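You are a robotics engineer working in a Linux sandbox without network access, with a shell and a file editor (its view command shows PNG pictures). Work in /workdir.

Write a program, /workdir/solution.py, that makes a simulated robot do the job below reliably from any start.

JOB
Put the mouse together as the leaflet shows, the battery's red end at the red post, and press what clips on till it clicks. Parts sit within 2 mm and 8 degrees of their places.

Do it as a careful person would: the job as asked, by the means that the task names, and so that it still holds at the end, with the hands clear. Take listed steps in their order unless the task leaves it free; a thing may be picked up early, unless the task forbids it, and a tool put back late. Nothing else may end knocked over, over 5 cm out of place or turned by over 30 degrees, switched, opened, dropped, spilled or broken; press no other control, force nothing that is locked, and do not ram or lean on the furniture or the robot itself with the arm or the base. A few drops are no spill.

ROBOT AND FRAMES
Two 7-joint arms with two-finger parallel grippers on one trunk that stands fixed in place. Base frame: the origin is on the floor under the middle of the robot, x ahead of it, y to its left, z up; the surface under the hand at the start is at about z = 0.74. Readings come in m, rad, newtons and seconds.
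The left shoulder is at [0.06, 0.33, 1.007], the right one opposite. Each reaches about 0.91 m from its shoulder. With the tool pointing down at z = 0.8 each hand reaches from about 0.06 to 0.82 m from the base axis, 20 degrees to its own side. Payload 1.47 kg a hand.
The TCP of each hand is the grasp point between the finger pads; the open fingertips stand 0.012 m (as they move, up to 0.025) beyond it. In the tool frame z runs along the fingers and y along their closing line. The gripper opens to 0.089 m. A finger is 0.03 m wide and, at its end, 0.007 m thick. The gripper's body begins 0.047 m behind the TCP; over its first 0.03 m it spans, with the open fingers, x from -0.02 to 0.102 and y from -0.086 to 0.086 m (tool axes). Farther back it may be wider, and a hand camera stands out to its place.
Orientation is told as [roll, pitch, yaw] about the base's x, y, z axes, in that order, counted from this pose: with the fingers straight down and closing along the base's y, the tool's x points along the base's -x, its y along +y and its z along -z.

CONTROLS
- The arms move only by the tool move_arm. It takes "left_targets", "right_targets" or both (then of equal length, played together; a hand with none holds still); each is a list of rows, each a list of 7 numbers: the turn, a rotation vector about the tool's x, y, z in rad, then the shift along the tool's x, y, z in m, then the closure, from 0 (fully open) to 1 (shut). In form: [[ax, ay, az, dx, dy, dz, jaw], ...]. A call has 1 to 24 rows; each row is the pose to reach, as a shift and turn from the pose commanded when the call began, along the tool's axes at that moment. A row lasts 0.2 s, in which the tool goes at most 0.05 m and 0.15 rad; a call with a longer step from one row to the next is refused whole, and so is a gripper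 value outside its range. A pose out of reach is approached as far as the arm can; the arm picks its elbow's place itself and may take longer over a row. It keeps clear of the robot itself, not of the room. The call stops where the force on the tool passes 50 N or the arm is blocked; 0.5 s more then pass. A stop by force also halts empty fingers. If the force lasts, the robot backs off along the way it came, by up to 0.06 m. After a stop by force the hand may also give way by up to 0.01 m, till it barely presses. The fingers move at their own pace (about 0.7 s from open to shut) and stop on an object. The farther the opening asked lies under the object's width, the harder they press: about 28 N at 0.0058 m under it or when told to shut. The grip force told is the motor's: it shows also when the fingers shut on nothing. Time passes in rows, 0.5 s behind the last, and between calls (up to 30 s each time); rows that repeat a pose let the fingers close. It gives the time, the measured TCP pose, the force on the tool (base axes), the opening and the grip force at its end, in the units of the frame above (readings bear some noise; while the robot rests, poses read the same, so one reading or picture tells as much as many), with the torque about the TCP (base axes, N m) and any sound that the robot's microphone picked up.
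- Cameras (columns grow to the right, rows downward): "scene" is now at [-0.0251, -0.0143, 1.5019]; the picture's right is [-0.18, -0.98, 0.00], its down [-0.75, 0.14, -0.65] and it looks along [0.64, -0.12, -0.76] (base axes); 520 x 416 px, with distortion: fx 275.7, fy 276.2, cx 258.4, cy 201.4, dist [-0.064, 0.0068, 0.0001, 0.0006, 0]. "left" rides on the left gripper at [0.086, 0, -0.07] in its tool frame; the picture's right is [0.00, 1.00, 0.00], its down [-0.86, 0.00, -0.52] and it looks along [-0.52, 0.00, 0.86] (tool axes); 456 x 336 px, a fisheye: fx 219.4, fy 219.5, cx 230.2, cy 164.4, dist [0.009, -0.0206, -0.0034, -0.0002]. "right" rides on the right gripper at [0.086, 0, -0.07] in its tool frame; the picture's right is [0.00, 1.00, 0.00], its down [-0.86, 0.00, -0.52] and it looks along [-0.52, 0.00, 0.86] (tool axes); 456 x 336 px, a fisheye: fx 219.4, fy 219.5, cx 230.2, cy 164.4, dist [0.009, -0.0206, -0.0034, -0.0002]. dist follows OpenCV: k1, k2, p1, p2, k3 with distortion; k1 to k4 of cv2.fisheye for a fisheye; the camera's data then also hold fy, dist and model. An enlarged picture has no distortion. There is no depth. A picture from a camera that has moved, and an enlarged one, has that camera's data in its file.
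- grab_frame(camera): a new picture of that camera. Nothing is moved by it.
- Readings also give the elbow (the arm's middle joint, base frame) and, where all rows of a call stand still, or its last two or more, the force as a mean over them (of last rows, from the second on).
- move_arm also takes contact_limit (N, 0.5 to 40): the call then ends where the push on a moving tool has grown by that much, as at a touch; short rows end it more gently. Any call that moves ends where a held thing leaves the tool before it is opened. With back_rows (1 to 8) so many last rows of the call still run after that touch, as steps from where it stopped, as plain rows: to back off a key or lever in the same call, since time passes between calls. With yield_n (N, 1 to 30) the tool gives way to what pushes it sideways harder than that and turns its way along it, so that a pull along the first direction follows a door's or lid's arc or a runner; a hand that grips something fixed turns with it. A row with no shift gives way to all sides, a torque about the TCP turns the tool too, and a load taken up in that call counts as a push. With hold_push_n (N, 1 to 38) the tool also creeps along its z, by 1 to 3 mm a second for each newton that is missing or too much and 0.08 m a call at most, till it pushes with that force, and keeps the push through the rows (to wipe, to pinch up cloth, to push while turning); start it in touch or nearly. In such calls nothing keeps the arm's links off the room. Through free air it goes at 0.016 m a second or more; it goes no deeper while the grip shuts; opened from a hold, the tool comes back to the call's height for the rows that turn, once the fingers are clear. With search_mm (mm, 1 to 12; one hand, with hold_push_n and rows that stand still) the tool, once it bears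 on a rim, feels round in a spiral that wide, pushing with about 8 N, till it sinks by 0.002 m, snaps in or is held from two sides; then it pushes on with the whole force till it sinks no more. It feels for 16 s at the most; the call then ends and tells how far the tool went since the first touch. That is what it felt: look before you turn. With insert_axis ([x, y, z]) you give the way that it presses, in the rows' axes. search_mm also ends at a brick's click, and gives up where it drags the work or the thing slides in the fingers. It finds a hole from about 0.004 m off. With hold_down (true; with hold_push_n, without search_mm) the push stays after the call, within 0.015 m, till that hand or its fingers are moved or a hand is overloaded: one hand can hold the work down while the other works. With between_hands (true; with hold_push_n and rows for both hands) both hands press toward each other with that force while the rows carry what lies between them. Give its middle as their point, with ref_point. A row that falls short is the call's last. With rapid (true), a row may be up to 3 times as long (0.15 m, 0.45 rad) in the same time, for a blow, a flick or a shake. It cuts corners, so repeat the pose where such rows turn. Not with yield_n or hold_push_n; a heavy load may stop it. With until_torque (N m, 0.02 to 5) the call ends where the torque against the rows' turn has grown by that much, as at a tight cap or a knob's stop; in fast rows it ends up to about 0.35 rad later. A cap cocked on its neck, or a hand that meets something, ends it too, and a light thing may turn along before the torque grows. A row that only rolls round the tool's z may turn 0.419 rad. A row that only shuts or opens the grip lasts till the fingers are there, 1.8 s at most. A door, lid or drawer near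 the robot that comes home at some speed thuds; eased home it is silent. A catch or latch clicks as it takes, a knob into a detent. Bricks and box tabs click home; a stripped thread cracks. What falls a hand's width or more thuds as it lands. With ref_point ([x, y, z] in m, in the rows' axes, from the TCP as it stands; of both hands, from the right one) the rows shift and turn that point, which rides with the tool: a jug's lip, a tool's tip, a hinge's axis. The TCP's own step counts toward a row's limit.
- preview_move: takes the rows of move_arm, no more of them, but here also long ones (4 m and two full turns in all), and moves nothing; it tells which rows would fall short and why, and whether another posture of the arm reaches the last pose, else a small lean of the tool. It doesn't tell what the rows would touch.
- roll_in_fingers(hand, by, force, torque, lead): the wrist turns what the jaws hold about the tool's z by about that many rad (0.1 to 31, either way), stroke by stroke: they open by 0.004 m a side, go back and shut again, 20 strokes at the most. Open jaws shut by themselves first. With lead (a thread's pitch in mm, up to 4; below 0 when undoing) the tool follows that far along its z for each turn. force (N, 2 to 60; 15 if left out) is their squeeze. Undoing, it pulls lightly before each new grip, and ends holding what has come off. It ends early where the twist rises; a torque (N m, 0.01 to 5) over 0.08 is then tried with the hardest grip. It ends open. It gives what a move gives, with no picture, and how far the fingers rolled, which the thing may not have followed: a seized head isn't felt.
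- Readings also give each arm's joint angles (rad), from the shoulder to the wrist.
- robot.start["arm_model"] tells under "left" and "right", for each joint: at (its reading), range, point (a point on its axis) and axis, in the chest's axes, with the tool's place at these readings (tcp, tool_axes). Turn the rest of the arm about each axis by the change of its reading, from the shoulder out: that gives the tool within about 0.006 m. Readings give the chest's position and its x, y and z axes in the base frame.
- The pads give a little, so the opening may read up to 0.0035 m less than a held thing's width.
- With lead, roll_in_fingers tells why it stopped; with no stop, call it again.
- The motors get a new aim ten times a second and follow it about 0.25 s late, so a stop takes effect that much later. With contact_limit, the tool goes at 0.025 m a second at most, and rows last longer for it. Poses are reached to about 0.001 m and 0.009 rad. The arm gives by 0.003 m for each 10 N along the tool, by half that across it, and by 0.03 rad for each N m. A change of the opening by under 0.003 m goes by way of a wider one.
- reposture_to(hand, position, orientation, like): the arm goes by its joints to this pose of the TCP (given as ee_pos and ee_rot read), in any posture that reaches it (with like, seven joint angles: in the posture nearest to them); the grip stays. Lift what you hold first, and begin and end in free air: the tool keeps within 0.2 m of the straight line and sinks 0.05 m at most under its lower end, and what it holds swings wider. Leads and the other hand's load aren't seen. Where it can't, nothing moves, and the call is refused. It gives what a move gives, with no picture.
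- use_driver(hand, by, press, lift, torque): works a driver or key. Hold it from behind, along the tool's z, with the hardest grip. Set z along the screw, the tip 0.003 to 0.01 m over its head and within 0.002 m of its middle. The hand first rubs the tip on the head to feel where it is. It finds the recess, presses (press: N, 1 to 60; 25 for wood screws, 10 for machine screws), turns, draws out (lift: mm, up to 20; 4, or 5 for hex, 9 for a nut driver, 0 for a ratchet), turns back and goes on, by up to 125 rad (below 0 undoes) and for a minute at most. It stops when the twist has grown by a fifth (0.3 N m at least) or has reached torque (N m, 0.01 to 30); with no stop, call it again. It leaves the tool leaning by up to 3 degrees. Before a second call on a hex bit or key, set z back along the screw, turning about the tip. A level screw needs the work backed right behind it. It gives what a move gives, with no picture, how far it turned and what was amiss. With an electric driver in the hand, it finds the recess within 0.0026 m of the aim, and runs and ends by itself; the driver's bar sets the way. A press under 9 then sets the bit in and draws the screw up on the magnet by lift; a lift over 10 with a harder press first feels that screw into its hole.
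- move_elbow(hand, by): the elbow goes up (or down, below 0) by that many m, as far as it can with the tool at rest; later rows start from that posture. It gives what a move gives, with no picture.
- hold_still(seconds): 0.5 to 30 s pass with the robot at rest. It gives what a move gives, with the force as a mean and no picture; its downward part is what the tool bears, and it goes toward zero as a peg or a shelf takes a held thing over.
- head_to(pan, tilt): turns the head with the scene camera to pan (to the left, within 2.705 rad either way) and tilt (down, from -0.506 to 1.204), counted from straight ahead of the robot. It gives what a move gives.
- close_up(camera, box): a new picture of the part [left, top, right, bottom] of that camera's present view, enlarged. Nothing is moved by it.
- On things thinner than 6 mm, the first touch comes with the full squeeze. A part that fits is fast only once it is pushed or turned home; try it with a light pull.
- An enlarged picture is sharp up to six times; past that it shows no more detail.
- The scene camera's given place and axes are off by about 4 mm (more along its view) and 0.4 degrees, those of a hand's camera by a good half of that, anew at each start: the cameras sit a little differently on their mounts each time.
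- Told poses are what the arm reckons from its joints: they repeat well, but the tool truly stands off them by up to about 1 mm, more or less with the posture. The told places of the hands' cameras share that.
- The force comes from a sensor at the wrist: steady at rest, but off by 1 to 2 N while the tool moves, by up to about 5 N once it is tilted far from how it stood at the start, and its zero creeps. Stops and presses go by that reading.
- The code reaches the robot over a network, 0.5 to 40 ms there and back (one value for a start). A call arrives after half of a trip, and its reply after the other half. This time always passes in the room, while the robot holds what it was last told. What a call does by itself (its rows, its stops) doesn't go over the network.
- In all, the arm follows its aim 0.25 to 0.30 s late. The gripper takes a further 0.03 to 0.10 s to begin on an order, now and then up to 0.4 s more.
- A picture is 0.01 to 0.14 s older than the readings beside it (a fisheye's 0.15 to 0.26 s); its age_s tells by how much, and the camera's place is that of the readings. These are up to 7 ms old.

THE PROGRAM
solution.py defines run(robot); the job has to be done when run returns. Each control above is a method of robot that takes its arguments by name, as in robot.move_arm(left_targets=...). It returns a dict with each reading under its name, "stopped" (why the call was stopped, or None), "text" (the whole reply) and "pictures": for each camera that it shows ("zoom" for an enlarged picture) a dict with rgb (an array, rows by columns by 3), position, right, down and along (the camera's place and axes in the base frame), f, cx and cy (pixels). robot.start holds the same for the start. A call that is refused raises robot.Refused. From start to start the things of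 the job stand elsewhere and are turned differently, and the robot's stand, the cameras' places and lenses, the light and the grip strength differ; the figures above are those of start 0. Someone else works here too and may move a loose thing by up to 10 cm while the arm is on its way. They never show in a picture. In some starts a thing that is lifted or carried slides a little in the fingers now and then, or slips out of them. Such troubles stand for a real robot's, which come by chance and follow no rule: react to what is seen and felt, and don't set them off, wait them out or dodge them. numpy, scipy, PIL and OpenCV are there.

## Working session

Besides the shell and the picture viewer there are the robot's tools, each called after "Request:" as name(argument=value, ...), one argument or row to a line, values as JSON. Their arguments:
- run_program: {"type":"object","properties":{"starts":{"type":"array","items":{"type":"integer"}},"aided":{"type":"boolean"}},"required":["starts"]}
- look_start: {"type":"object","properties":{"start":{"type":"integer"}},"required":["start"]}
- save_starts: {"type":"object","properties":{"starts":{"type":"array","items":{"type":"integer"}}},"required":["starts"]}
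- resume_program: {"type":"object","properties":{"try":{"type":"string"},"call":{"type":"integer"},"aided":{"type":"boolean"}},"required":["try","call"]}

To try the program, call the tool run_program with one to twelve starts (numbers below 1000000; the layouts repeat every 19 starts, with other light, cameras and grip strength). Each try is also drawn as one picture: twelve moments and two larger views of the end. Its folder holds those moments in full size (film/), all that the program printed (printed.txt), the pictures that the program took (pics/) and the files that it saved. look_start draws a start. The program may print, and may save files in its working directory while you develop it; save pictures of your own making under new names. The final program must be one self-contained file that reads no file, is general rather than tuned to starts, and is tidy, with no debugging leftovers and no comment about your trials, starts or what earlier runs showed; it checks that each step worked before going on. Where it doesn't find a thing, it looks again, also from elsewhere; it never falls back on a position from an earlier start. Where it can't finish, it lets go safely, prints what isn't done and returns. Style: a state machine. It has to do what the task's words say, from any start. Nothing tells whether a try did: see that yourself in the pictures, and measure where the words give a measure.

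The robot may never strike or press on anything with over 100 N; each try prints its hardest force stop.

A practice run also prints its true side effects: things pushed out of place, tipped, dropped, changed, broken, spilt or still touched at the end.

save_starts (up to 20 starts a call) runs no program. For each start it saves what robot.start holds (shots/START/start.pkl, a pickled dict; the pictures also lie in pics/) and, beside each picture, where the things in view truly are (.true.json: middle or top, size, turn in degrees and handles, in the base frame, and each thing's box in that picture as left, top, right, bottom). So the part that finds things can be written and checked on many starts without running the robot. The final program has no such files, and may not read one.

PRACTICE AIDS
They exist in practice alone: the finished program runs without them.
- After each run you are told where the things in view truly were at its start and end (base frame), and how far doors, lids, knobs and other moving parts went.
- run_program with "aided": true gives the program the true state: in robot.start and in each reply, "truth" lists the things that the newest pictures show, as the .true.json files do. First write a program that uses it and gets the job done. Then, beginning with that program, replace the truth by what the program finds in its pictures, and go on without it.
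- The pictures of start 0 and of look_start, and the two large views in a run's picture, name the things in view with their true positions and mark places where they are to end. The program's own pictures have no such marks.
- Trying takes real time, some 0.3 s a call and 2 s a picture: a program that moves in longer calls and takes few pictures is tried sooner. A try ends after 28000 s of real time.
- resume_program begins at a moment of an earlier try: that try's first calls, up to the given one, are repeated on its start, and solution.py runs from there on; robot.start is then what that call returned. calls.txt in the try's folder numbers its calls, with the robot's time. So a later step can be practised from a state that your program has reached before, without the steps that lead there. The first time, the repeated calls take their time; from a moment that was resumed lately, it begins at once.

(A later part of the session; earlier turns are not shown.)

```bash
cd /workdir && cat src/b_models.py && cat dev/wrap.py dev/go.sh dev/fails.sh dev/sub.py dev/lib.py dev/t7.py
```

```text
# ---------------------------------------------------------------- the parts

# A paint is a range of log(red / green), log(blue / green) and log(brightness against the mat).
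PAINTS = {
    'pink': ((0.50, 0.95), (0.03, 0.35), (-1.0, 0.8)),
    'red': ((0.80, 1.60), (-0.45, 0.00), (-0.8, 0.8)),
    'blue': ((-0.90, -0.25), (0.40, 1.00), (-0.9, 0.7)),
    'yellow': ((0.12, 0.35), (-1.90, -1.00), (-0.6, 0.8)),
    'brass': ((-0.08, 0.35), (-1.40, -0.50), (-0.8, 0.8)),
    'green': ((-0.90, -0.48), (-0.60, -0.32), (-0.7, 0.3)),
    'grey': ((-0.05, 0.04), (-0.01, 0.07), (-0.7, 0.3)),
    'white': ((-0.06, 0.05), (-0.18, 0.01), (-0.35, 0.8)),
    'black': ((-0.12, 0.10), (-0.16, 0.12), (-3.0, -0.9)),
}
UPRIGHT = [(0, 0, -1)]
ON_EDGE = turn(EX, 90 * DEG)

# A way to set a part down: the side that is down when it is let go and when it has come to rest, and the cost.  So that
# a finger can reach below the part, it may be set at the rim of the mat, with one of its ledges outward, a margin inside.
Laying = collections.namedtuple('Laying', 'down rest cost ledges margin', defaults=(0., (), 1.5))
STANDING = Laying(-EZ, -EZ, ledges=(EX, EY))


def standing_up(*sides):
    """Layings for a part that stands up by itself when it is let go with one of these sides down."""
    return [STANDING] + [Laying(unit(side), -EZ, 1.5) for side in sides]


class Kind:
    """A sort of thing: its shape and paints, where fingers can pinch it and which sides it rests on."""

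    def __init__(self, name, surfaces, loops=(), bulk=(), paints=(), pinches=(), downs=UPRIGHT, axis=EZ, folds=1,
                 flip=None, marks=(), layings=(STANDING,), spacing=1.):
        self.name, self.surfaces, self.mesh, self.pinches = name, surfaces, Mesh(surfaces, loops), pinches
        self.paints, self.marks, self.layings = paints, marks, layings
        self.cloud = Mesh([*surfaces, *bulk]).cloud(spacing)
        self.sparse = self.cloud[np.unique(np.round(self.cloud * 5 / self.mesh.radius), axis=0, return_index=True)[1]]
        self.sparse = np.vstack([self.sparse, self.mesh.hull])
        self.walls = ConvexHull(self.sparse).equations
        self.downs, self.axis, self.round = unit(downs), axis, folds > 2
        self.symmetries = [turn(axis, 2 * np.pi * k / folds) for k in range(folds)]
        if flip is not None:
            self.symmetries += [pose @ turn(flip, np.pi) for pose in self.symmetries]

    def folds_about(self, down):
        """How often the thing looks the same in a full turn about the vertical while this side is down."""
        return sum(np.linalg.norm(same[:3, :3] @ down - down) < 0.01 for same in self.symmetries)

    def side_down(self, pose):
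        """Of the sides that the thing can rest on, the one that is most nearly down in a pose."""
        return min((same[:3, :3] @ down for same in self.symmetries for down in self.downs), key=lambda down: pose[2, :3] @ down)

    def nearest(self, pose, to):
        """The pose that looks the same as this one and is turned least from the other."""
        if self.round:
            pose = min((pose @ same for same in self.symmetries), key=lambda p: angle_of(inverse(to) @ p))
            return frame(rot(turn_between(to[:3, :3] @ self.axis, pose[:3, :3] @ self.axis)) @ to[:3, :3], pose[:3, 3])
        return min((pose @ same for same in self.symmetries), key=lambda p: angle_of(inverse(to) @ p))

    def levelled(self, pose):
        """The pose of a round part, rolled so that its first pinch is level."""
        axis = pose[:3, :3] @ self.axis
        if not self.round or abs(axis[2]) > 0.99:
            return pose
        across, level = pose[:3, :3] @ next(a for a, _ in self.pinches if a @ self.axis == 0), np.cross(axis, EZ)
        return pose @ turn(self.axis, np.arctan2(np.cross(across, level) @ axis, across @ level))

    def apart(self, pose, other):
        """Distance between the middles and angle between the attitudes of two poses."""
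        pose = self.nearest(pose, other)
        middles = apply(pose, self.mesh.centre), apply(other, self.mesh.centre)
        return np.linalg.norm(middles[0] - middles[1]), angle_of(inverse(other) @ pose)

    def alike(self, pose, other):
        distance, angle = self.apart(pose, other)
        return distance < 0.3 * self.mesh.radius and angle < 20 * DEG

    def depth(self, points):
        """How deep points, given in the thing's frame, lie inside its hull."""
        return -(points @ self.walls[:, :3].T + self.walls[:, 3]).max(1)


def pinch(axis, x, y, z):
    """The two faces of a box across an axis, as points; a single number stands for plus and minus that."""
    spans = [span if np.ndim(span) else (-span, span) for span in (x, y, z)]
    lines = [np.linspace(low, high, 1 + int(min(np.ceil(high - low), 12))) for low, high in spans]
    return axis, [np.array(list(itertools.product(*[[spans[k][end]] if axis[k] else lines[k] for k in range(3)])))
                  for end in (0, 1)]


def turned(profile, paints=0, x=0., y=0., count=24, pose=None):
    return loft([ring(circle(radius, x, y, count), z) for radius, z in profile], paints, pose=pose)


def rounded(half_x, half_y, corner, profile):
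    return loft([ring(oblong(half_x - inset, half_y - inset, corner=corner - inset / 2), z) for inset, z in profile])


def arc(a, b, power, start, end, count):
    angles = np.linspace(start, end, count)
    rays = np.c_[np.cos(angles), np.sin(angles)]
    return rays * [a, b] * (np.abs(rays) ** power).sum(1, keepdims=True) ** (-1 / power)


def pocket(shape):
    return loft([ring(shape(grown), z) for grown, z in ((1.3, 3.5), (1.3, 9), (1, 9), (0.73, 9), (0, 8.27), (0, 4))],
                [UNSEEN, UNSEEN, 0, 0, 0], caps=(UNSEEN, 0))


def fork(x, y, paint=0):
    prong = np.array([[5, 11.5], [5, 16.3], [3.16, 16.3], [1.83, 14.2], [1.83, 11.5]])
    return [block(x - 5, x + 5, y - 1.53, y + 1.53, 0, 11.5, paint)] + [
        prism(prong * [side, 1] + [x, 0], -y - 1.53, -y + 1.53, paint, ON_EDGE) for side in (1, -1)]


def make_base():
    plate, sole = (arc(a, b, 2.78, 0, 2 * np.pi, 65)[:-1] for a, b in ((56.2, 25.2), (59.9, 29)))
    nose = np.array([[51, 17], [51, 19.3], [55, 17], [58, 12.8], [60, 4], [57, 4]])
    surfaces = [block(4.1, 6.6, -4, 4, 9, 15.9), block(-49.25, -47.2, -4, 4, 9, 14.35),
                prism(nose, -7.2, 7.2, UNSEEN, ON_EDGE), prism(sole, 0, 3.4, UNSEEN),
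                pocket(lambda e: oblong(25.6 + e, 7.4 + e, -21.5)), pocket(lambda e: oblong(6.26 + e, 8.26 + e, 17)),
                pocket(lambda e: oblong(6.26 + e, 2.5 + e, -29, 14))]
    for side in (1, -1):
        surfaces += [block(-25, 25, side * 29.56, side * 37.4, 0, 3.35), block(side * 60.6, side * 68.43, -11, 11, 0, 3.35),
                     turned([(2.2, 9), (2.2, 17.95), (1.2, 19.1)], 0, 14.5, side * 15, 16),
                     pocket(lambda e: circle(6.26 + e, -5, side * 17))]
    bulk = [prism(plate, 4, 9), prism(sole, 0, 4), prism(nose, -7.2, 7.2, pose=ON_EDGE)]
    return Kind('base', surfaces, [ring(plate, 9)], bulk)


def make_circuit_board():
    surfaces = [prism(np.array([[-21, -21], [7, -21], [21, -14], [21, 14], [7, 21], [-21, 21]]), 0, 1.55)]
    loops = [ring(oblong(4, 5.45, -12.1), 1.55)]
    for side in (1, -1):
        surfaces += fork(10, side * 5.3, 1) + [loft([
            ring(oblong(6.63 + grown, 3.12 + grown, 3.95, side * 13.03), z)
            for grown, z in ((1.55, 1.55), (1.55, 4.6), (0.82, 4.6), (0, 3.78), (0, 1.56))], 1)]
        loops.append(ring(circle(2.5, -14.6, side * 15, 24), 1.55))
    return Kind('circuit board', surfaces, loops, paints=['green'], downs=UPRIGHT + [(-0.5, 0, 1)],
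                layings=standing_up((-1.3, 0, -1), (1.3, 0, -1)),
                pinches=[pinch(EY, (5, 15), 6.83, (2, 13)), pinch(EY, (-21, 7), 21, (0, 1.55))])


def make_cover(colour, side):
    share = np.linspace(0, 1, 13)
    stations = 8.55 + 49.4 * np.sin(share * 0.45 * np.pi) / np.sin(0.45 * np.pi)
    sizes = CubicSpline(np.linspace(0, 1, 5), [(29, 31.8), (28.06, 27.2), (25.07, 21.53), (19.63, 15.78), (12.76, 9.4)])
    rings = []
    for x, size in zip(stations, sizes(share)):
        walls = [arc(a, b, 2.62, 0, np.arctan2((1 - (7.65 / a) ** 2.62) ** (1 / 2.62), 7.65 / a), 10)
                 for a, b in (size, size - 1.88)]
        rings.append(np.c_[np.full(20, x), np.vstack([walls[0], walls[1][::-1]])] * [1, side, 1])
    tube = turned([(2.35, 7.2), (2.35, 6.7), (3.62, 6.7), (3.62, 25)], 1, 14.5, side * 15, 16)
    rear, nose = rings[0][:10], rings[-1]
    aslant = [(rot(EZ * -side * yaw * DEG) @ EX, [rear[side * rear[:, 1] > least], nose]) for yaw, least in ((4, 25), (18, 27.5))]
    by_corners = rot(EY * 29 * DEG) @ EX, [rear[side * rear[:, 1] < 12.5], nose[nose[:, 2] < 2.5]]
    by_feet = unit((0, side * 21.35, -31.5)), [rear[:1], rear[-1:]]
    by_tube = pinch(EX, (10.9, 18.1), (side * 15, side * 15), (6.7, 20))
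    on_side, on_tube, on_back, toppling = unit(np.array(
        [(-0.07, -0.986, -0.154), (-0.141, -0.428, -0.893), (0.23, 0.77, 0.6), (0, -0.7, 0.7)]) * [1, side, 1])
    return Kind(f'{colour} cover', [loft(rings, [[0] * 10 + [1] * 9 + [0]]), tube], paints=[colour, 'black'],
                pinches=[(EX, [rings[0], nose]), *aslant, by_corners, by_feet, by_tube], downs=[on_side, on_tube, on_back],
                layings=[Laying(on_side, on_side), Laying(on_tube, on_tube, 0., [-EX], -1.8), Laying(toppling, on_side, 3.)])


def make_palm_shell():
    rings = []
    for x in 8.4 - 68.26 * np.sin(np.linspace(0, np.pi / 2, 14)):
        u = x / 60
        a = 29.08 * (1 - abs(u) ** 2.71) ** (1 / 2.71)
        b = (32.86 - 6.31 * u - 0.57 * u * u) * (1 - abs(u) ** 2.16) ** (1 / 2.16)
        walls = arc(a, b, 2.62, 0, np.pi, 21), arc(max(a - 1.9, 1), max(b - 1.9, 0.5), 2.62, np.pi, 0, 21)
        rings.append(np.c_[np.full(42, x), np.vstack(walls)])
    return Kind('palm shell', [loft(rings, [[0] * 21 + [1] * 20 + [0]])], paints=['pink', 'black'],
                pinches=[pinch(EY, (-18, 8), 29, (0, 8))], downs=UPRIGHT + [(-0.1, 0, 1), EX],
                layings=standing_up((1, 0, -1), (-2.5, 0, -1)))


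ALL_SIDES = UPRIGHT + [EX, EY, EZ]
BASE = make_base()
RECEIVER = Kind('receiver', [block(-6, 6, -2.1, 2.1, 0, 9.9, 1),
                             rounded(7, 3.05, 1.1, [(0.8, 9.9), (0, 10.7), (0, 16.2), (0.8, 17)])],
                paints=['blue'], downs=UPRIGHT + [(1, 0, -0.09), (0, 1, -0.09), EZ], folds=2,
                pinches=[pinch(EY, 6, 3.05, (10.7, 16.2)), pinch(EX, 7, 2, (10.7, 16.2)), pinch(EZ, 6, 2.1, (0, 17))])
BATTERY = Kind('battery', [turned([(6.95, -24.75), (6.95, 12.2), (6.95, 23.3), (2.5, 23.3), (2.5, 24.75)], [0, 1, 2, 2],
                                  pose=turn(EY, 90 * DEG))],
               paints=['black', 'red'], axis=EX, folds=12, pinches=[pinch(EY, (-24, 23), 6.95, 0), pinch(EX, 24.75, 1.5, 1.5)])
WEIGHT = Kind('weight', [turned([(5.3, -8.5), (6, -7.8), (6, 7.8), (5.3, 8.5)])], paints=['brass'],
              downs=UPRIGHT + [EY], folds=12, flip=EX, pinches=[pinch(EX, 6, 0, 7.8), pinch(EZ, 3.5, 3.5, 8.5)])
LENS = Kind('lens', [block(-6, 6, -8, 8, 0, 4.1), block(-3.4, 3.4, -4.95, 4.95, 4.1, 13.4)], paints=['yellow'],
            downs=UPRIGHT + [(1, 0, 0.28), (0, 1, 0.33), EZ], folds=2, layings=standing_up((0.6, 0, -1), (0, 0.6, -1)),
            pinches=[pinch(EY, 3.4, 4.95, (4.1, 13.4)), pinch(EX, 3.4, 4.95, (4.1, 13.4)),
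                     pinch(EY, 6, 8, (0, 4.1)), pinch(EX, 6, 8, (0, 4.1)), pinch(EZ, 3.4, 4.95, (0, 13.4))])
CIRCUIT_BOARD = make_circuit_board()
SWITCH = Kind('microswitch', [block(-6.35, 6.35, -2.85, 2.85, 0, 9), block(-1.3, 1.3, -0.7, 0.7, 9, 9.5)],
              paints=['red'], marks=[((0, 0, 9.3), (0, 0, 1), 'white')], downs=ALL_SIDES, folds=2,
              pinches=[pinch(axis, 6.35, 2.85, (0, 9)) for axis in (EX, EY, EZ)])
WHEEL = Kind('scroll wheel', [turned([(9.35, -3.3), (10, -2.7), (10, 2.7), (9.35, 3.3)], count=36, pose=ON_EDGE),
                              turned([(1.5, -6.9), (1.5, 6.9)], count=12, pose=ON_EDGE)],
             paints=['grey'], downs=UPRIGHT + [(0, 1, -0.45)], axis=EY, folds=12, flip=EZ,
             pinches=[(EY, [apply(ON_EDGE, ring(circle(9.3), z)) for z in (3.3, -3.3)]), pinch(EX, 10, 2.7, 0)])
BUTTON = Kind('speed button', [rounded(6.55, 7.25, 2.1, [(0, 0), (0, 7.2), (0.4, 7.6), (0, 8), (0, 23.05), (1.05, 24.1)])],
              [ring(oblong(4.4, 5.9), 0)], paints=['white'], downs=ALL_SIDES, folds=2,
              pinches=[pinch(EY, 4.5, 7.25, (0, 23)), pinch(EX, 6.55, 5.2, (0, 23)), pinch(EZ, 5, 6, (0, 24.1))])
PINK_COVER, GREY_COVER, PALM_SHELL = make_cover('pink', 1), make_cover('grey', -1), make_palm_shell()

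# The project board carries the base in its middle, with the nose along x, and a few stands.
MAT = (-300, 300, -175, 115)
MAT_HEIGHT, BASKET_HEIGHT, SHIRT_HEIGHT = 11., 49., 82.
BASKETS = [(-616, -319, -206, 36), (319, 616, -206, 36)]
LEAFLET_WIDTH, LEAFLET_LENGTH, LEAFLET_SLOPE = 422., 302., 62 * DEG
PROJECT_BOARD = Kind('project board', [block(*MAT, -MAT_HEIGHT, 0)], spacing=100)
LEAFLET = Mesh([block(-LEAFLET_WIDTH / 2, LEAFLET_WIDTH / 2, 0, LEAFLET_LENGTH, -5, 0)])
LEAFLET_LEAN = shift(z=2.4 - MAT_HEIGHT) @ turn(EX, LEAFLET_SLOPE)
STAND_PIN = Kind('stand pin', [turned([(3.9, 0), (3.9, 6.6), (2.1, 6.6), (2.1, 11.9), (1.1, 13)], count=16)], folds=12)
RAIL = Kind('rail', [block(-2, 2, -17, 17, 0, 8)])
BAR = Kind('bar', [block(-14, 14, -1.3, 1.3, 0, 3)])
STANDS = [(STAND_PIN, shift(194.6, 45)), (STAND_PIN, shift(194.6, -5)), (RAIL, shift(-142, -95)), (RAIL, shift(-118, -95)),
          (BAR, shift(-212, 74.7)), (BAR, shift(-212, 57.3)), (Kind('holder', [block(-14.8, 14.8, -9, 9, 0, 5)]), shift(-125, 70)),
          (Kind('wheel stand', fork(0, 5.3) + fork(0, -5.3)), shift(125, 65))]
ON_STANDS = {CIRCUIT_BOARD: shift(-130, -95, 8), WHEEL: shift(125, 65, 13)}
STATION = Mesh([block(*MAT, -MAT_HEIGHT, 0)] + [(apply(pose, points), triangles, paint) for kind, pose in [(BASE, shift())] + STANDS
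                                               for points, triangles, paint in kind.surfaces])


# ---- dev only
import pickle, time, traceback
np.set_printoptions(suppress=True, precision=2, linewidth=200)
LOG = []
T0 = time.time()
def pack(v): return dict(jpg=cv2.imencode('.jpg', np.clip(v.rgb * .8, 0, 255).astype('u1'), [1, 96, cv2.IMWRITE_JPEG_SAMPLING_FACTOR, cv2.IMWRITE_JPEG_SAMPLING_FACTOR_444])[1], focal=v.focal, centre=v.centre, pose=v.pose.copy(), fingers=[p for _, p in v.screens])
def wstate(w): return None if w is None else dict(station=w.station, leaflet=w.leaflet, base=w.base.pose, parts=[(p.kind.name, p.pose) for p in w.parts])
import builtins
NOTES = open('notes.txt', 'w')
def note(*a): builtins.print('[%4.0f]' % (time.time() - T0), *a, flush=True, file=NOTES)
def print(*a): note('!!!', *a); CTX['said'] = CTX.get('said', []) + [' '.join(map(str, a))]
CTX = dict(tag='', calls=0)
def _patch():
    hv, sv, call = Eyes.hand_view, Eyes.scene_view, Rig.call
    def hand_view(self, arm, point, half):
        v = hv(self, arm, point, half)
        LOG.append(dict(tag=CTX['tag'], call=CTX['calls'], side=arm.side, tool=arm.pose, opening=arm.opening, point=point, world=wstate(self.pilot.world), truth=self.rig.readings.get('truth'), **pack(v))); return v
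    def scene_view(self, boxes):
        v = sv(self, boxes); LOG.append(dict(tag='scene', call=CTX['calls'], world=wstate(self.pilot.world), truth=self.rig.readings.get('truth'), **pack(v))); return v
    def call2(self, control, **a):
        r = call(self, control, **a); CTX['calls'] += 1
        if r.get('heard') or 'heard' in r['text']: note('   call', CTX['calls'], 'heard', repr(r.get('heard')))
        if r['stopped'] and 'changed by as much' not in r['stopped']: note('   call', CTX['calls'], 'stopped:', r['stopped'])
        return r
    Eyes.hand_view, Eyes.scene_view, Rig.call = hand_view, scene_view, call2
_patch()
def save_log(): pickle.dump(LOG, open('log.pkl', 'wb'))
def local(w, pose):
    q = inverse(w.station) @ pose
    return '%s e%s' % (q[:3, 3], np.round(Rotation.from_matrix(q[:3, :3]).as_euler('xyz') / DEG, 1))
KIND = {k.name: k for k in list(globals().values()) if isinstance(k, Kind)}
SNAPS = {}
def snapshot(m, state):
    if m.world is None or m.hands.load: return
    SNAPS[CTX['calls']] = dict(state=state, world=wstate(m.world), done=m.done, arms=[(a.mount, a.bias, a.aim, a.jaw) for a in m.rig.arms],
        out=m.pilot.out and m.pilot.out.side, gains=dict(m.eyes.gains), fix=m.eyes.scene_fix, cal=[a.side for a in m.eyes.calibrated])
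def resumed(robot, run, call):
    s = int(run.split('start')[1]); now = dict(robot.start); first = pickle.load(open(f'/workdir/shots/{s % 19}/start.pkl', 'rb'))
    D = pickle.load(open(f'/workdir/runs/{run}/snaps.pkl', 'rb')); S = D[call]; CTX['calls'] = call; SNAPS.update({k: v for k, v in D.items() if k == 'start' or k < call})
    class R:
        start = {**D['start'], **{k: v for k, v in now.items() if k not in ('pictures', 'chest position', 'chest axes', 'arm_model')}}
        def __getattr__(self, n): return getattr(robot, n)
    m = Assembly(R()); w = World(S['world']['station'], S['world']['leaflet']); w.parts = [x.part for x in m.steps]
    w.base.pose = S['world']['base']
    for i, (p, (_, q)) in enumerate(zip(w.parts, S['world']['parts'])): p.pose = q; p.seated = i < S['done']
    for a, v in zip(m.rig.arms, S['arms']): a.mount, a.bias, a.aim, a.jaw = v
    m.world = m.scout.world = m.pilot.world = w; m.planner = Planner(w, m.rig.arms); m.done = S['done']; side = {a.side: a for a in m.rig.arms}
    m.pilot.out = side.get(S['out']); m.eyes.gains, m.eyes.scene_fix, m.eyes.calibrated = S['gains'], S['fix'], [side[x] for x in S['cal']]
    m.part = m.step.part
    return m, getattr(m, S['state'])
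def say(t, m):
    a, b = t.source @ t.held, t.target @ t.held
    return '%s>%s c%.1f w%.1f lean %.0f/%.0f gaps %s lift %.0f' % (t.arm.side[0], 'SEAT' if t.site.entry else ('rim' if t.site.support else 'mat') + str(np.round(-t.target[2, :3], 1)), t.cost, t.width, np.arccos(min(1, -a[2, 2])) / DEG, np.arccos(min(1, -b[2, 2])) / DEG, t.gaps, t.target[2, 3] - t.site.rest[2, 3])
def nearest(arm):
    m = CTX['m']; w = m.world; load = m.hands.load; out = []; boxes = np.concatenate([finger_boxes(arm.opening, arm.opening), hand_boxes(arm.opening)]); S = inverse(w.station)
    best = (99, '', None, 0)
    for t in w.things():
        if np.linalg.norm(t.middle - arm.pose[:3, 3]) > 150 or (t is m.part and not load): continue
        P = apply(t.pose, t.kind.cloud); q = apply(inverse(arm.pose), P)
        for i, (lo, hi) in enumerate(boxes):
            e = np.maximum(lo - q, q - hi); d = np.linalg.norm(np.maximum(e, 0), axis=1) + np.minimum(e.max(1), 0)
            if d.min() < best[0]: best = (d.min(), t.kind.name, apply(S, P[d.argmin()]), i)
    c = apply(arm.pose, finger_corners(arm.opening)); out.append('floor %.1f' % (c[:, 2] - w.floor(c)).min())
    if best[0] < 3: out.append('finger %.1f %s %s box%d' % (best[0], best[1], np.round(best[2], 1), best[3]))
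    return ' '.join(out)
def _patch2():
    def state(name):
        f = getattr(Assembly, name)
        @functools.wraps(f)
        def g(m):
            CTX['tag'] = '%d %s' % (m.done, name); n = len(LOG); c = CTX['calls']
            if name in ('next_step', 'locate', 'find', 'recover', 'check'): snapshot(m, name)
            if name == 'next_step': note('=== step', m.done, m.step.part.kind.name if m.done < 13 else '', 'call', c); save_log()
            if name == 'next_step' and m.done >= CTX.get('stop', 99): return None
            if name == 'next_step' and CTX.get('all'): return locate_all(m)
            nxt = f(m)
            if name == 'plan' and nxt == m.take: note('  plan', say(m.transfer, m))
            if name == 'calibrate':
                for a in m.rig.arms: d = inverse(MOUNT) @ a.mount; note('cal', a.side, d[:3, 3], rotvec(d) / DEG, a.bias, m.world.station[:3, 3], rotvec(m.world.station) / DEG)
            return nxt
        setattr(Assembly, name, g)
    for name in ('get_ready', 'calibrate', 'next_step', 'find', 'locate', 'plan', 'shove', 'take', 'carry', 'place', 'check', 'press', 'recover', 'give_up', 'finish'):
        if hasattr(Assembly, name): state(name)
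    sight, run, locate, inspect, refined = Hands.sight, Arm.run, Scout.locate, Scout.inspect, World.refined
    def refined2(*a):
        g = refined(*a); CTX['best'][len(a[2])] = max(CTX['best'].get(len(a[2]), -9), round(float(g.score), 1)); return g
    def looked(f):
        def g(self, p, *a):
            n = len(LOG); CTX['best'] = {}; ok = f(self, p, *a); w = self.world
            if f is locate: note('  located' if ok else '  NOT located', p.kind.name, CTX['best'], local(w, p.pose), 'gap %.2f' % w.gap_under(p.kind, p.pose))
            else: q = p.kind.nearest(p.pose, a[0]); R = w.station[:3, :3]; note('  inspected' if ok else '  NOT inspected', CTX['best'], (p.middle - apply(a[0], p.kind.mesh.centre)) @ R, rotvec(q @ inverse(a[0])) @ R / DEG)
            for l in LOG[n:]: l['fit'] = (p.kind.name, p.pose)
            return ok
        return g
    CTX['best'] = {}; World.refined, Scout.locate, Scout.inspect = staticmethod(refined2), looked(locate), looked(inspect)
    def sight2(self, arm, thing, pose, *a, **k):
        g = sight(self, arm, thing, pose, *a, **k); c = thing.kind.mesh.centre; w = self.pilot.world
        R = arm.pose[:3, :3] if self.load and thing is self.load.part else w.station[:3, :3]
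        note('    sight', CTX['tag'], thing.kind.name, 'score %.1f' % g.score, 'shift', (apply(g.pose, c) - apply(pose, c)) @ R, 'turn', rotvec(g.pose @ inverse(pose)) @ R / DEG, 'open %.1f' % arm.opening)
        LOG[-1]['fit'] = (thing.kind.name, g.pose); LOG[-1]['prior'] = pose; return g
    def run2(self, poses, *a, **k):
        r = run(self, poses, *a, **k)
        if 'contact_limit' in k:
            R = CTX['m'].world.station[:3, :3]; note('      touch' if r else '      free ', CTX['calls'], 'miss', (self.pose[:3, 3] - poses[-1][:3, 3]) @ R, 'F', self.force @ R, k['contact_limit'], nearest(self))
        return r
    shove = Hands.shove
    def shove2(self, part, sh):
        R = CTX['m'].world.station[:3, :3]; note('  shove', sh.arm.side, sh.sweep @ R, 'z', sh.start[:3, 2] @ R, 'y', sh.start[:3, 1] @ R); return shove(self, part, sh)
    Hands.sight, Arm.run, Hands.shove = sight2, run2, shove2
_patch2()
def save_log():
    pickle.dump(LOG, open('log.pkl', 'wb')); pickle.dump(SNAPS, open('snaps.pkl', 'wb'))
def locate_all(m):
    for i, p in sorted(enumerate(m.world.parts), key=lambda e: e[1].middle[1] if e[1].pose is not None else 0):
        if p.kind in ON_STANDS: continue
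        CTX['tag'] = '%d all' % i; was = p.pose
        try:
            if p.pose is None: note('UNSEEN', p.kind.name); continue
            if m.scout.locate(p, m.nearest_arm(p.middle)):
                d, a = p.kind.apart(p.pose, was)
                if d > 4 or a > 0.4: note('     survey was off by %.1f mm %.0f deg' % (d, a / DEG))
        except Failure as f: note('FAIL', p.kind.name, f)
    m.pilot.park(); snapshot(m, 'next_step'); note('snapshot', CTX['calls'])
def run(robot):
    try:
        if RESUME: m, state = resumed(robot, *RESUME)
        else: m, state = Assembly(robot), None; SNAPS['start'] = dict(robot.start)
        CTX['m'] = m; m.run(state)
        LOG.append(dict(tag='end', world=wstate(m.world)))
    except Exception: traceback.print_exc(file=NOTES); builtins.print(traceback.format_exc()[-400:])
    builtins.print(len(CTX.get('said', [])), CTX.get('said', [''])[-1])
    save_log(); note('end, cpu %.0f' % time.process_time())
RESUME = None
#!/bin/bash
# usage: dev/go.sh ["python statements"]  -> solution.py with the dev wrapper
cd /workdir; (cat src/*.py dev/wrap.py; echo "$1") > solution.py; python -m py_compile solution.py && echo built
#!/bin/bash
# compact list of failures per run
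for d in /workdir/runs/$1*; do echo -n "${d##*start}: "; awk '/=== step/{s=$0; sub(/.*=== step /,"",s); sub(/ .*/,"",s)} /!!!/{m=$0; sub(/.*!!! /,"",m); gsub(/the |is |where it |was |thought to be/,"",m); m=s" "substr(m,1,'${2:-48}'); if(!(m in c)) o[n++]=m; c[m]++} END{for(i=0;i<n;i++) if (o[i]!~/mouse put/) printf "[%s]%s ",o[i],(c[o[i]]>1?"x"c[o[i]]:""); print ""}' $d/notes.txt; done
def sub(fn,a,b):
    fn='/workdir/'+fn; s=open(fn).read(); assert s.count(a)==1,(fn,a[:60],s.count(a)); open(fn,'w').write(s.replace(a,b))
def between(fn,a,b,new):
    fn='/workdir/'+fn; s=open(fn).read(); assert s.count(a)==1,(fn,a,s.count(a)); i=s.index(a); j=s.index(b,i+1) if b else len(s); open(fn,'w').write(s[:i]+new+s[j:])
import glob,pickle,time,sys
for f in sorted(glob.glob('/workdir/src/*.py')): exec(compile(open(f).read(),f,'exec'))
np.set_printoptions(suppress=True,precision=2,linewidth=200)
def loadlog(run): return pickle.load(open(glob.glob(f'/workdir/runs/{run}')[0]+'/log.pkl','rb'))
def told(p): return frame(Rotation.from_matrix(np.array([p['right'],p['down'],p['along']]).T).as_matrix(),np.array(p['position'])*1000)
def balanced(rgb):
    m=mat_pixels(rgb); return (rgb*(MAT_COLOUR/np.median(rgb[m],axis=0)) if m.mean()>.03 else rgb*1.).astype('f4')
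def mosaic(P):
    f=min(p['f'] for p in P)
    lo=np.min([(-p['cx']*f/p['f'],-p['cy']*f/p['f']) for p in P],0); hi=np.max([((p['rgb'].shape[1]-p['cx'])*f/p['f'],(p['rgb'].shape[0]-p['cy'])*f/p['f']) for p in P],0)
    W,H=(hi-lo).astype(int); im=np.zeros((H,W,3),'u1')
    for p in P:
        k=f/p['f']; cv2.warpAffine(p['rgb'],np.array([[k,0,-lo[0]-k*p['cx']],[0,k,-lo[1]-k*p['cy']]]),(W,H),im,cv2.INTER_CUBIC,cv2.BORDER_TRANSPARENT)
    return View(balanced(im),f,-lo,told(P[0]))
def draw(view,items,scale=1,colour=(0,255,255)):
    im=cv2.resize(np.clip(view.rgb,0,255).astype('u1'),None,fx=scale,fy=scale,interpolation=cv2.INTER_CUBIC)
    for mesh,pose in items:
        pts=apply(pose,mesh.outline(apply(inverse(pose),view.eye),3/scale/view.focal)[0])
        for u in ((view.pixels(pts)+.5)*scale-.5).round().astype(int):
            if 0<=u[0]<im.shape[1] and 0<=u[1]<im.shape[0]: im[u[1],u[0]]=colour
    return im
def show(ims,cols=1,out='/workdir/pics/m.png'):
    h=max(i.shape[0] for i in ims); w=max(i.shape[1] for i in ims); ims=[np.pad(i,((0,h-i.shape[0]),(0,w-i.shape[1]),(0,0))) for i in ims]
    while len(ims)%cols: ims.append(ims[0]*0)
    cv2.imwrite(out,np.vstack([np.hstack(ims[i:i+cols]) for i in range(0,len(ims),cols)])[...,::-1])
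KIND={k.name:k for k in list(globals().values()) if isinstance(k,Kind)}
def unpack(l): return View((cv2.imdecode(l['jpg'],1)/.8).astype('f4'),l['focal'],l['centre'],l['pose'].copy(),[(FINGER,p) for p in l['fingers']])
def restore(s):
    w=World(s['station'],s['leaflet']); w.base.pose=s['base']; w.parts=[Thing(KIND[n],p) for n,p in s['parts']]; return w
def label(im,t): cv2.putText(im,t,(3,14),0,.45,(255,255,0),1); return im
# offline planner check on located poses:  t7.py STARTS(comma) [steps]
exec(open('/workdir/dev/t5.py').read().split("if __name__")[0])
def say(t,w,goal):
    a,b=t.source@t.held,t.target@t.held; d=-t.target[2,:3]
    return '%s>%s c%.0f w%.0f %.0f/%.0f g%s,%s^%.0f'%(t.arm.side[0],'S' if t.site is goal else ('rim' if t.site.support else 'mat')+('' if d[2]<-.99 else str(np.round(d,1)).replace(' ','')),t.cost,t.width,np.arccos(min(1,-a[2,2]))/DEG,np.arccos(min(1,-b[2,2]))/DEG,*t.gaps,t.target[2,3]-t.site.rest[2,3])
def runof(s): return '018_start0' if s==0 else '02%d_start%d'%(4 if s<10 else 5,s)
def load(s):
    S=loadlog(runof(s))[-1]['world']; w=World(S['station'],S['leaflet']); steps=leaflet_steps(); w.parts=[x.part for x in steps]
    for p,(_,q) in zip(w.parts,S['parts']): g=w.gap_under(p.kind,q,1.); p.pose=moved(q,-g*EZ) if abs(g)<1.2 else q
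    return w,steps,Planner(w,Rig(FakeRobot(s)).arms)
def upto(s,k):
    w,steps,pl=load(s)
    for step in steps[:k]: step.part.pose=step.place(w); step.part.seated=True
    return w,steps[k],pl
if __name__=='__main__':
  only=[int(a) for a in sys.argv[2:]]
  for s in map(int,sys.argv[1].split(',')):
    w,steps,pl=load(s)
    for i,step in enumerate(steps):
        t0=time.time(); out=[]; goal=step.site(w)
        for n in range(5 if not only or i in only else 0):
            ts=pl.transfers(step.part,[goal])
            if not ts:
                sh=pl.shove(step.part,0)
                if not sh: out.append('NO PLAN'); break
                c=apply(sh.start,finger_corners(0))[:,2].min()-apply(step.part.pose,step.part.kind.sparse)[:,2].min()
                out.append('shove %s %s z%s y%s h%.1f'%(sh.arm.side[0],np.round(sh.sweep@w.station[:3,:3])[:2],np.round(sh.start[:3,2]@w.station[:3,:3],1),np.round(sh.start[:3,1]@w.station[:3,:3],1),c)); step.part.pose=sh.outcome; continue
            out.append(say(ts[0],w,goal)); step.part.pose=ts[0].site.departures[0][0] if ts[0].site.departures else ts[0].site.rest
            if ts[0].site is goal: break
        step.part.pose=goal.rest; step.part.seated=True
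        if out: print(s,i,step.part.kind.name[:6].ljust(6),'%.0fs'%(time.time()-t0),' | '.join(out),flush=True)
```

```bash
cd /workdir && cat src/e_world.py
```

```text
# ---------------------------------------------------------------- the table and what lies on it

TABLE = 740.
ROAM = 150.  # how far from the mat a part is looked for


class Thing:
    """A part or a fixture; the pose of a part is None while it is not known where it is."""

    def __init__(self, kind, pose=None):
        self.kind, self.pose = kind, pose
        self.seated, self.absent = False, []  # whether it is part of the mouse, and where it was looked for in vain

    @property
    def middle(self):
        return apply(self.pose, self.kind.mesh.centre)


def inside(points, box, grown=0.):
    x, y = points[..., 0], points[..., 1]
    return (x > box[0] - grown) & (x < box[1] + grown) & (y > box[2] - grown) & (y < box[3] + grown)


class World:
    """What is known of the table.  The station is the frame of the mouse, with its origin on the mat."""

    def __init__(self, station, leaflet):
        self.station, self.leaflet = station, leaflet
        self.base, self.board = Thing(BASE, station), Thing(PROJECT_BOARD, station)
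        self.fixtures = [self.base] + [Thing(kind, station @ pose) for kind, pose in STANDS]
        self.parts = []
        baskets = [block(*box, -MAT_HEIGHT, BASKET_HEIGHT) for box in BASKETS]
        shirts = [block(*np.add(box, (25, -25, 25, -25)), BASKET_HEIGHT, SHIRT_HEIGHT) for box in BASKETS]
        self.furniture = Mesh(baskets + shirts)
        self.furniture_cloud = np.vstack([self.furniture.cloud(6), PROJECT_BOARD.cloud,
                                          apply(leaflet @ LEAFLET_LEAN, LEAFLET.cloud(5))])

    def things(self, but=None):
        return [thing for thing in self.fixtures + self.parts if thing is not but and thing.pose is not None]

    def screens(self, but=None):
        furniture = [(PROJECT_BOARD.mesh, self.board.pose), (self.furniture, self.station), (LEAFLET, self.leaflet_pose)]
        return furniture + [(thing.kind.mesh, thing.pose) for thing in self.things(but)]

    @property
    def leaflet_pose(self):
        return self.station @ self.leaflet @ LEAFLET_LEAN

    def obstacles(self, about, but=None, fine=0., far=400.):
        """Points on the things and the furniture round a place; within the fine distance they lie close together."""
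        clouds = [apply(self.station, self.furniture_cloud)]
        for thing in self.things(but):
            clouds.append(apply(thing.pose, thing.kind.sparse))
            if np.linalg.norm(thing.middle - about) < fine + thing.kind.mesh.radius:
                points = apply(thing.pose, thing.kind.cloud)
                clouds.append(points[np.linalg.norm(points - about, axis=1) < fine])
        points = np.vstack(clouds)
        return points[np.linalg.norm(points - about, axis=1) < far]

    def room(self, pose, boxes, points):
        """How far some boxes, given in the frame of a pose, stay from the points and from the furniture under them."""
        corners = apply(pose, corners_of(boxes))
        least = (corners[:, 2] - self.ground(corners)).min()
        local = apply(inverse(pose), points[points[:, 2] > corners[:, 2].min() - least])
        local = local[((local > boxes[:, 0].min(0) - least) & (local < boxes[:, 1].max(0) + least)).all(1)]
        for low, high in boxes:
            least = min(least, np.linalg.norm(np.maximum(np.maximum(low - local, local - high), 0), axis=1).min(initial=least))
        return least

    def correct(self, change):
        self.station = change @ self.station
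        for thing in [self.board, *self.things()]:
            thing.pose = change @ thing.pose

    def shift_mouse(self, change):
        for thing in self.things():
            if thing is self.base or thing.seated:
                thing.pose = change @ thing.pose

    def neighbours(self, part, within):
        """The loose parts that come so near to a part, the nearest first."""
        tree = cKDTree(apply(part.pose, part.kind.sparse))
        gaps = {other: tree.query(apply(other.pose, other.kind.sparse))[0].min()
                for other in self.parts if other is not part and other.pose is not None and not other.seated}
        return sorted((other for other in gaps if gaps[other] < within), key=gaps.get)

    def floor(self, points, grown=0.):
        """The height of the mat or the table under the points."""
        return self.station[2, 3] - MAT_HEIGHT * ~inside(apply(inverse(self.station), points), MAT, grown)

    def ground(self, points):
        """The height of the furniture under the points: mat, table, baskets and leaflet."""
        local = apply(inverse(self.station), points)
        height = -MAT_HEIGHT * ~inside(local, MAT)
        for basket in BASKETS:
            height = np.where(inside(local, basket, -25), SHIRT_HEIGHT, np.where(inside(local, basket), BASKET_HEIGHT, height))
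        local = apply(inverse(self.leaflet), local)
        slope = np.minimum(local[..., 1] * np.tan(LEAFLET_SLOPE), LEAFLET_LENGTH * np.sin(LEAFLET_SLOPE)) - MAT_HEIGHT + 3
        behind = inside(local, (-LEAFLET_WIDTH / 2, LEAFLET_WIDTH / 2, 0, LEAFLET_LENGTH))
        return self.station[2, 3] + np.where(behind, slope, height)

    def gap_under(self, kind, pose, doubt=0.):
        """How far a part is above the floor, as little as the doubt about the mat's rim allows."""
        points = apply(pose, kind.sparse)
        return np.clip(0, *((points[:, 2] - self.floor(points, grown)).min() for grown in (doubt, -doubt)))

    def laid(self, kind, view, pixel, attitude):
        """The poses in which a part, seen at a pixel, rests on the mat or the table."""
        height = self.station[2, 3] - ((kind.mesh.hull - kind.mesh.centre) @ attitude[2]).min()
        poses = [frame(attitude, view.on_level(pixel, height - lower) - attitude @ kind.mesh.centre)
                 for lower in np.arange(MAT_HEIGHT + 1)]
        gaps = np.abs([self.gap_under(kind, pose) for pose in poses])
        return [pose for pose, gap in zip(poses, gaps) if gap < gaps.min() + 0.1]

    def clashes(self, part, pose):
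        """Whether a part at this pose would be well inside of the furniture or of another thing."""
        points = apply(pose, part.kind.sparse)
        if (self.ground(points) > points[:, 2] + 4).mean() > 0.2:
            return True
        for thing in self.things(part):
            if np.linalg.norm(thing.middle - points.mean(0)) < thing.kind.mesh.radius + part.kind.mesh.radius:
                if (thing.kind.depth(apply(inverse(thing.pose), points)) > -1).mean() > 0.5:
                    return True
        return False

    def open_ground(self, view, part):
        """A mask of where a picture shows the mat or the table round it, and none of the other things."""
        pixels = np.mgrid[:view.size[0]:4, :view.size[1]:4].T + 1.5
        level = self.station[2, 3]
        free = inside(apply(inverse(self.station), view.on_level(pixels, level)), MAT, ROAM)
        for height in (0, BASKET_HEIGHT - 1):
            free &= self.ground(view.on_level(pixels, level + height)) < level + max(height, 25)
        mask = cv2.resize(free.astype('f4'), tuple(view.size), interpolation=cv2.INTER_NEAREST)
        for thing in self.things(part):
            if view.within(view.pixels(thing.middle), -200):
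                outline = cv2.convexHull(view.pixels(apply(thing.pose, thing.kind.mesh.hull)).astype('i4'))
                cv2.polylines(cv2.fillPoly(mask, [outline], 0), [outline], True, 0, 3)
        return mask

    def guesses(self, part, views, pixels, downs, keep=8):
        """Poses of a part that is seen near one of these pixels of the first view, the likeliest first."""
        kind, view, screens = part.kind, views[0], self.screens(part)
        turns = attitudes(kind, downs)
        found = sorted((entry for pixel in pixels for entry in match(
            kind, view, pixel, self.floor(view.on_level(pixel, self.station[2, 3])), turns)[:8 * keep]), key=lambda e: -e[0])
        poses = []
        for _, attitude, pixel in found:
            if len(poses) < keep:
                poses += [pose for pose in self.laid(kind, view, pixel, attitude)
                          if not any(kind.alike(pose, other) for other in poses) and not self.clashes(part, pose)]
        return ranked(self.refined(kind, pose, views, screens) for pose in poses)

    def search(self, part, views, pixels, enough, known=()):
        """Guesses of a part's pose: first as it would rest on the flat and, if none is good enough, turned any way."""
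        guesses = [self.refined(part.kind, pose, views, self.screens(part)) for pose in known]
        guesses = ranked(guesses + self.guesses(part, views, pixels, part.kind.downs))
        if not guesses or guesses[0].score < enough:
            guesses = ranked(guesses + self.guesses(part, views, pixels, all_round(70), keep=16))
        return self.polished(part, views, guesses) if guesses and (len(views) > 1 or guesses[0].score < 2.5) else guesses

    def rested(self, part, pose, views):
        """The pose, squared up if the part rests flat on one of its sides, and set on the floor if it is nearly there."""
        kind, screens = part.kind, self.screens(part)
        pose = fit(kind.mesh, kind.levelled(pose), views, (1, 1, 1, 0.05, 0.05, 0.05), (4, 3, 3), screens, kind.paints)
        tilt = turn_between(pose[:3, :3] @ kind.side_down(pose), -EZ)
        if np.linalg.norm(tilt) * kind.mesh.radius < 0.7:
            pose = twisted(pose, tilt, apply(pose, kind.mesh.centre))
            pose = fit(kind.mesh, pose, views, (1, 1, 1, 1e-4, 1e-4, 0.05), (3, 3), screens, kind.paints)
        gap = self.gap_under(kind, pose, 1.)
        return moved(pose, -gap * EZ) if abs(gap) < 1.2 else pose

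    def polished(self, part, views, guesses):
        """The guesses with those that come of nudging the best one or turning it by quarter turns."""
        kind, screens, view = part.kind, self.screens(part), views[0]
        for variants in (quarter_turns, nudges, nudges):
            best, poses = guesses[0], []
            for pose in variants(kind, best.pose):
                if len(views) == 1:
                    middle = apply(pose, kind.mesh.centre)
                    pose = min(self.laid(kind, view, view.pixels(middle), pose[:3, :3]),
                               key=lambda laid: np.linalg.norm(laid[:3, 3] - pose[:3, 3]))
                poses.append(pose)
            guesses = ranked([*guesses, *(self.refined(kind, pose, views, screens) for pose in poses)])
            if variants is nudges and guesses[0].score < best.score + 0.2:
                break
        return guesses

    @staticmethod
    def refined(kind, pose, views, screens):
        blur = kind.mesh.radius * views[0].scale(apply(pose, kind.mesh.centre)) / COARSE_RADIUS
        reaches = [int(max(3, k * blur)) for k in (4, 3, 2, 1, 0)]
        play = (3, 3, 0.5 if len(views) == 1 else 3, 0.1, 0.1, 0.3)
        return judge(kind, fit(kind.mesh, pose, views, play, reaches, screens, kind.paints), views, screens)


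def ranked(guesses):
    return sorted(guesses, key=lambda guess: -guess.score)


def quarter_turns(kind, pose):
    """The other poses in which a part fills nearly the same box."""
    size, poses = np.ptp(kind.mesh.hull, axis=0), [pose]
    for matrix in Rotation.create_group('O').as_matrix():
        other = pose @ twisted(np.eye(4), rotvec(matrix), kind.mesh.centre)
        if np.abs(np.log(np.abs(matrix) @ size / size)).max() < 0.5 and not any(kind.alike(other, known) for known in poses):
            poses.append(other)
    return poses[1:]


def nudges(kind, pose):
    size, middle = np.ptp(kind.mesh.hull, axis=0), apply(pose, kind.mesh.centre)
    return [other for k, axis in enumerate(pose[:3, :3].T) for way in (1, -1)
            for other in (moved(pose, way * axis * (1 + size[k] / 6)), twisted(pose, way * axis * 0.3, middle))]


def board_in(view):
    """The station as the outline of the green mat tells it, or None."""
    mask = cv2.morphologyEx(mat_pixels(view.rgb).astype('u1'), cv2.MORPH_OPEN, np.ones((3, 3)))
    contours = cv2.findContours(mask, cv2.RETR_EXTERNAL, cv2.CHAIN_APPROX_NONE)[0]
    for contour in sorted(contours, key=cv2.contourArea, reverse=True)[:3]:
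        rim = view.on_level(contour[:, 0], TABLE + MAT_HEIGHT)
        middle, (length, width), angle = cv2.minAreaRect(rim[:, :2].astype('f4'))
        if length < width:
            length, width, angle = width, length, angle + 90
        if abs(length - MAT[1] + MAT[0]) < 40 and abs(width - MAT[3] + MAT[2]) < 40:
            stations = [shift(*middle, TABLE + MAT_HEIGHT) @ turn(EZ, (angle + way) * DEG) @ shift(y=-(MAT[2] + MAT[3]) / 2)
                        for way in (0, 180)]
            dark = [sampled(view.paint('black'), view.pixels(apply(station, BASE.sparse))[None]).mean() for station in stations]
            filled = cv2.fillPoly(np.zeros_like(view.rgb), [cv2.convexHull(contour)], (99, 99, 99))
            station = fit(Mesh([block(*MAT, -0.5, 0)]), stations[np.argmax(dark)], [View(filled, view.focal, view.centre, view.pose)],
                          play=(20, 20, 20, 0.01, 0.01, 0.05), reaches=(16, 10, 5), wobble=0.01)
            return fit(STATION, station, [view], play=(5, 5, 5, 0.01, 0.01, 0.01), reaches=(4, 4, 3, 3), wobble=0.01)
    return None


def leaflet_in(view, station):
    """Where the foot of the leaflet stands, in the station's frame."""
    maps = view.edge_maps()
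    places = np.array(list(itertools.product(np.arange(-220, 220, 2.), np.arange(MAT[3], 230, 1.5), [0])))
    best = -1, None
    for yaw in np.arange(-8, 8.1, 0.7) * DEG:
        pose = station @ shift(y=160) @ turn(EZ, yaw) @ LEAFLET_LEAN
        points, tangents, _ = LEAFLET.outline(apply(inverse(pose), view.eye), 30 / view.focal)
        points, tangents = points[points[:, 1] < 70], tangents[points[:, 1] < 70]
        normals = view.project(pose, points, tangents)[1]
        pixels = view.pixels(apply(pose, points) + (places[:, None] - [0, 160, 0]) @ station[:3, :3].T)
        x, y = np.clip(np.round(pixels).astype(int), 0, view.size - 1).transpose(2, 0, 1)
        scores = (maps[sixteenths(normals) % 8, y, x] * view.within(pixels)).sum(1)
        if scores.max() > best[0]:
            best = scores.max(), shift(*places[scores.argmax()]) @ turn(EZ, yaw)
    return best[1]
```

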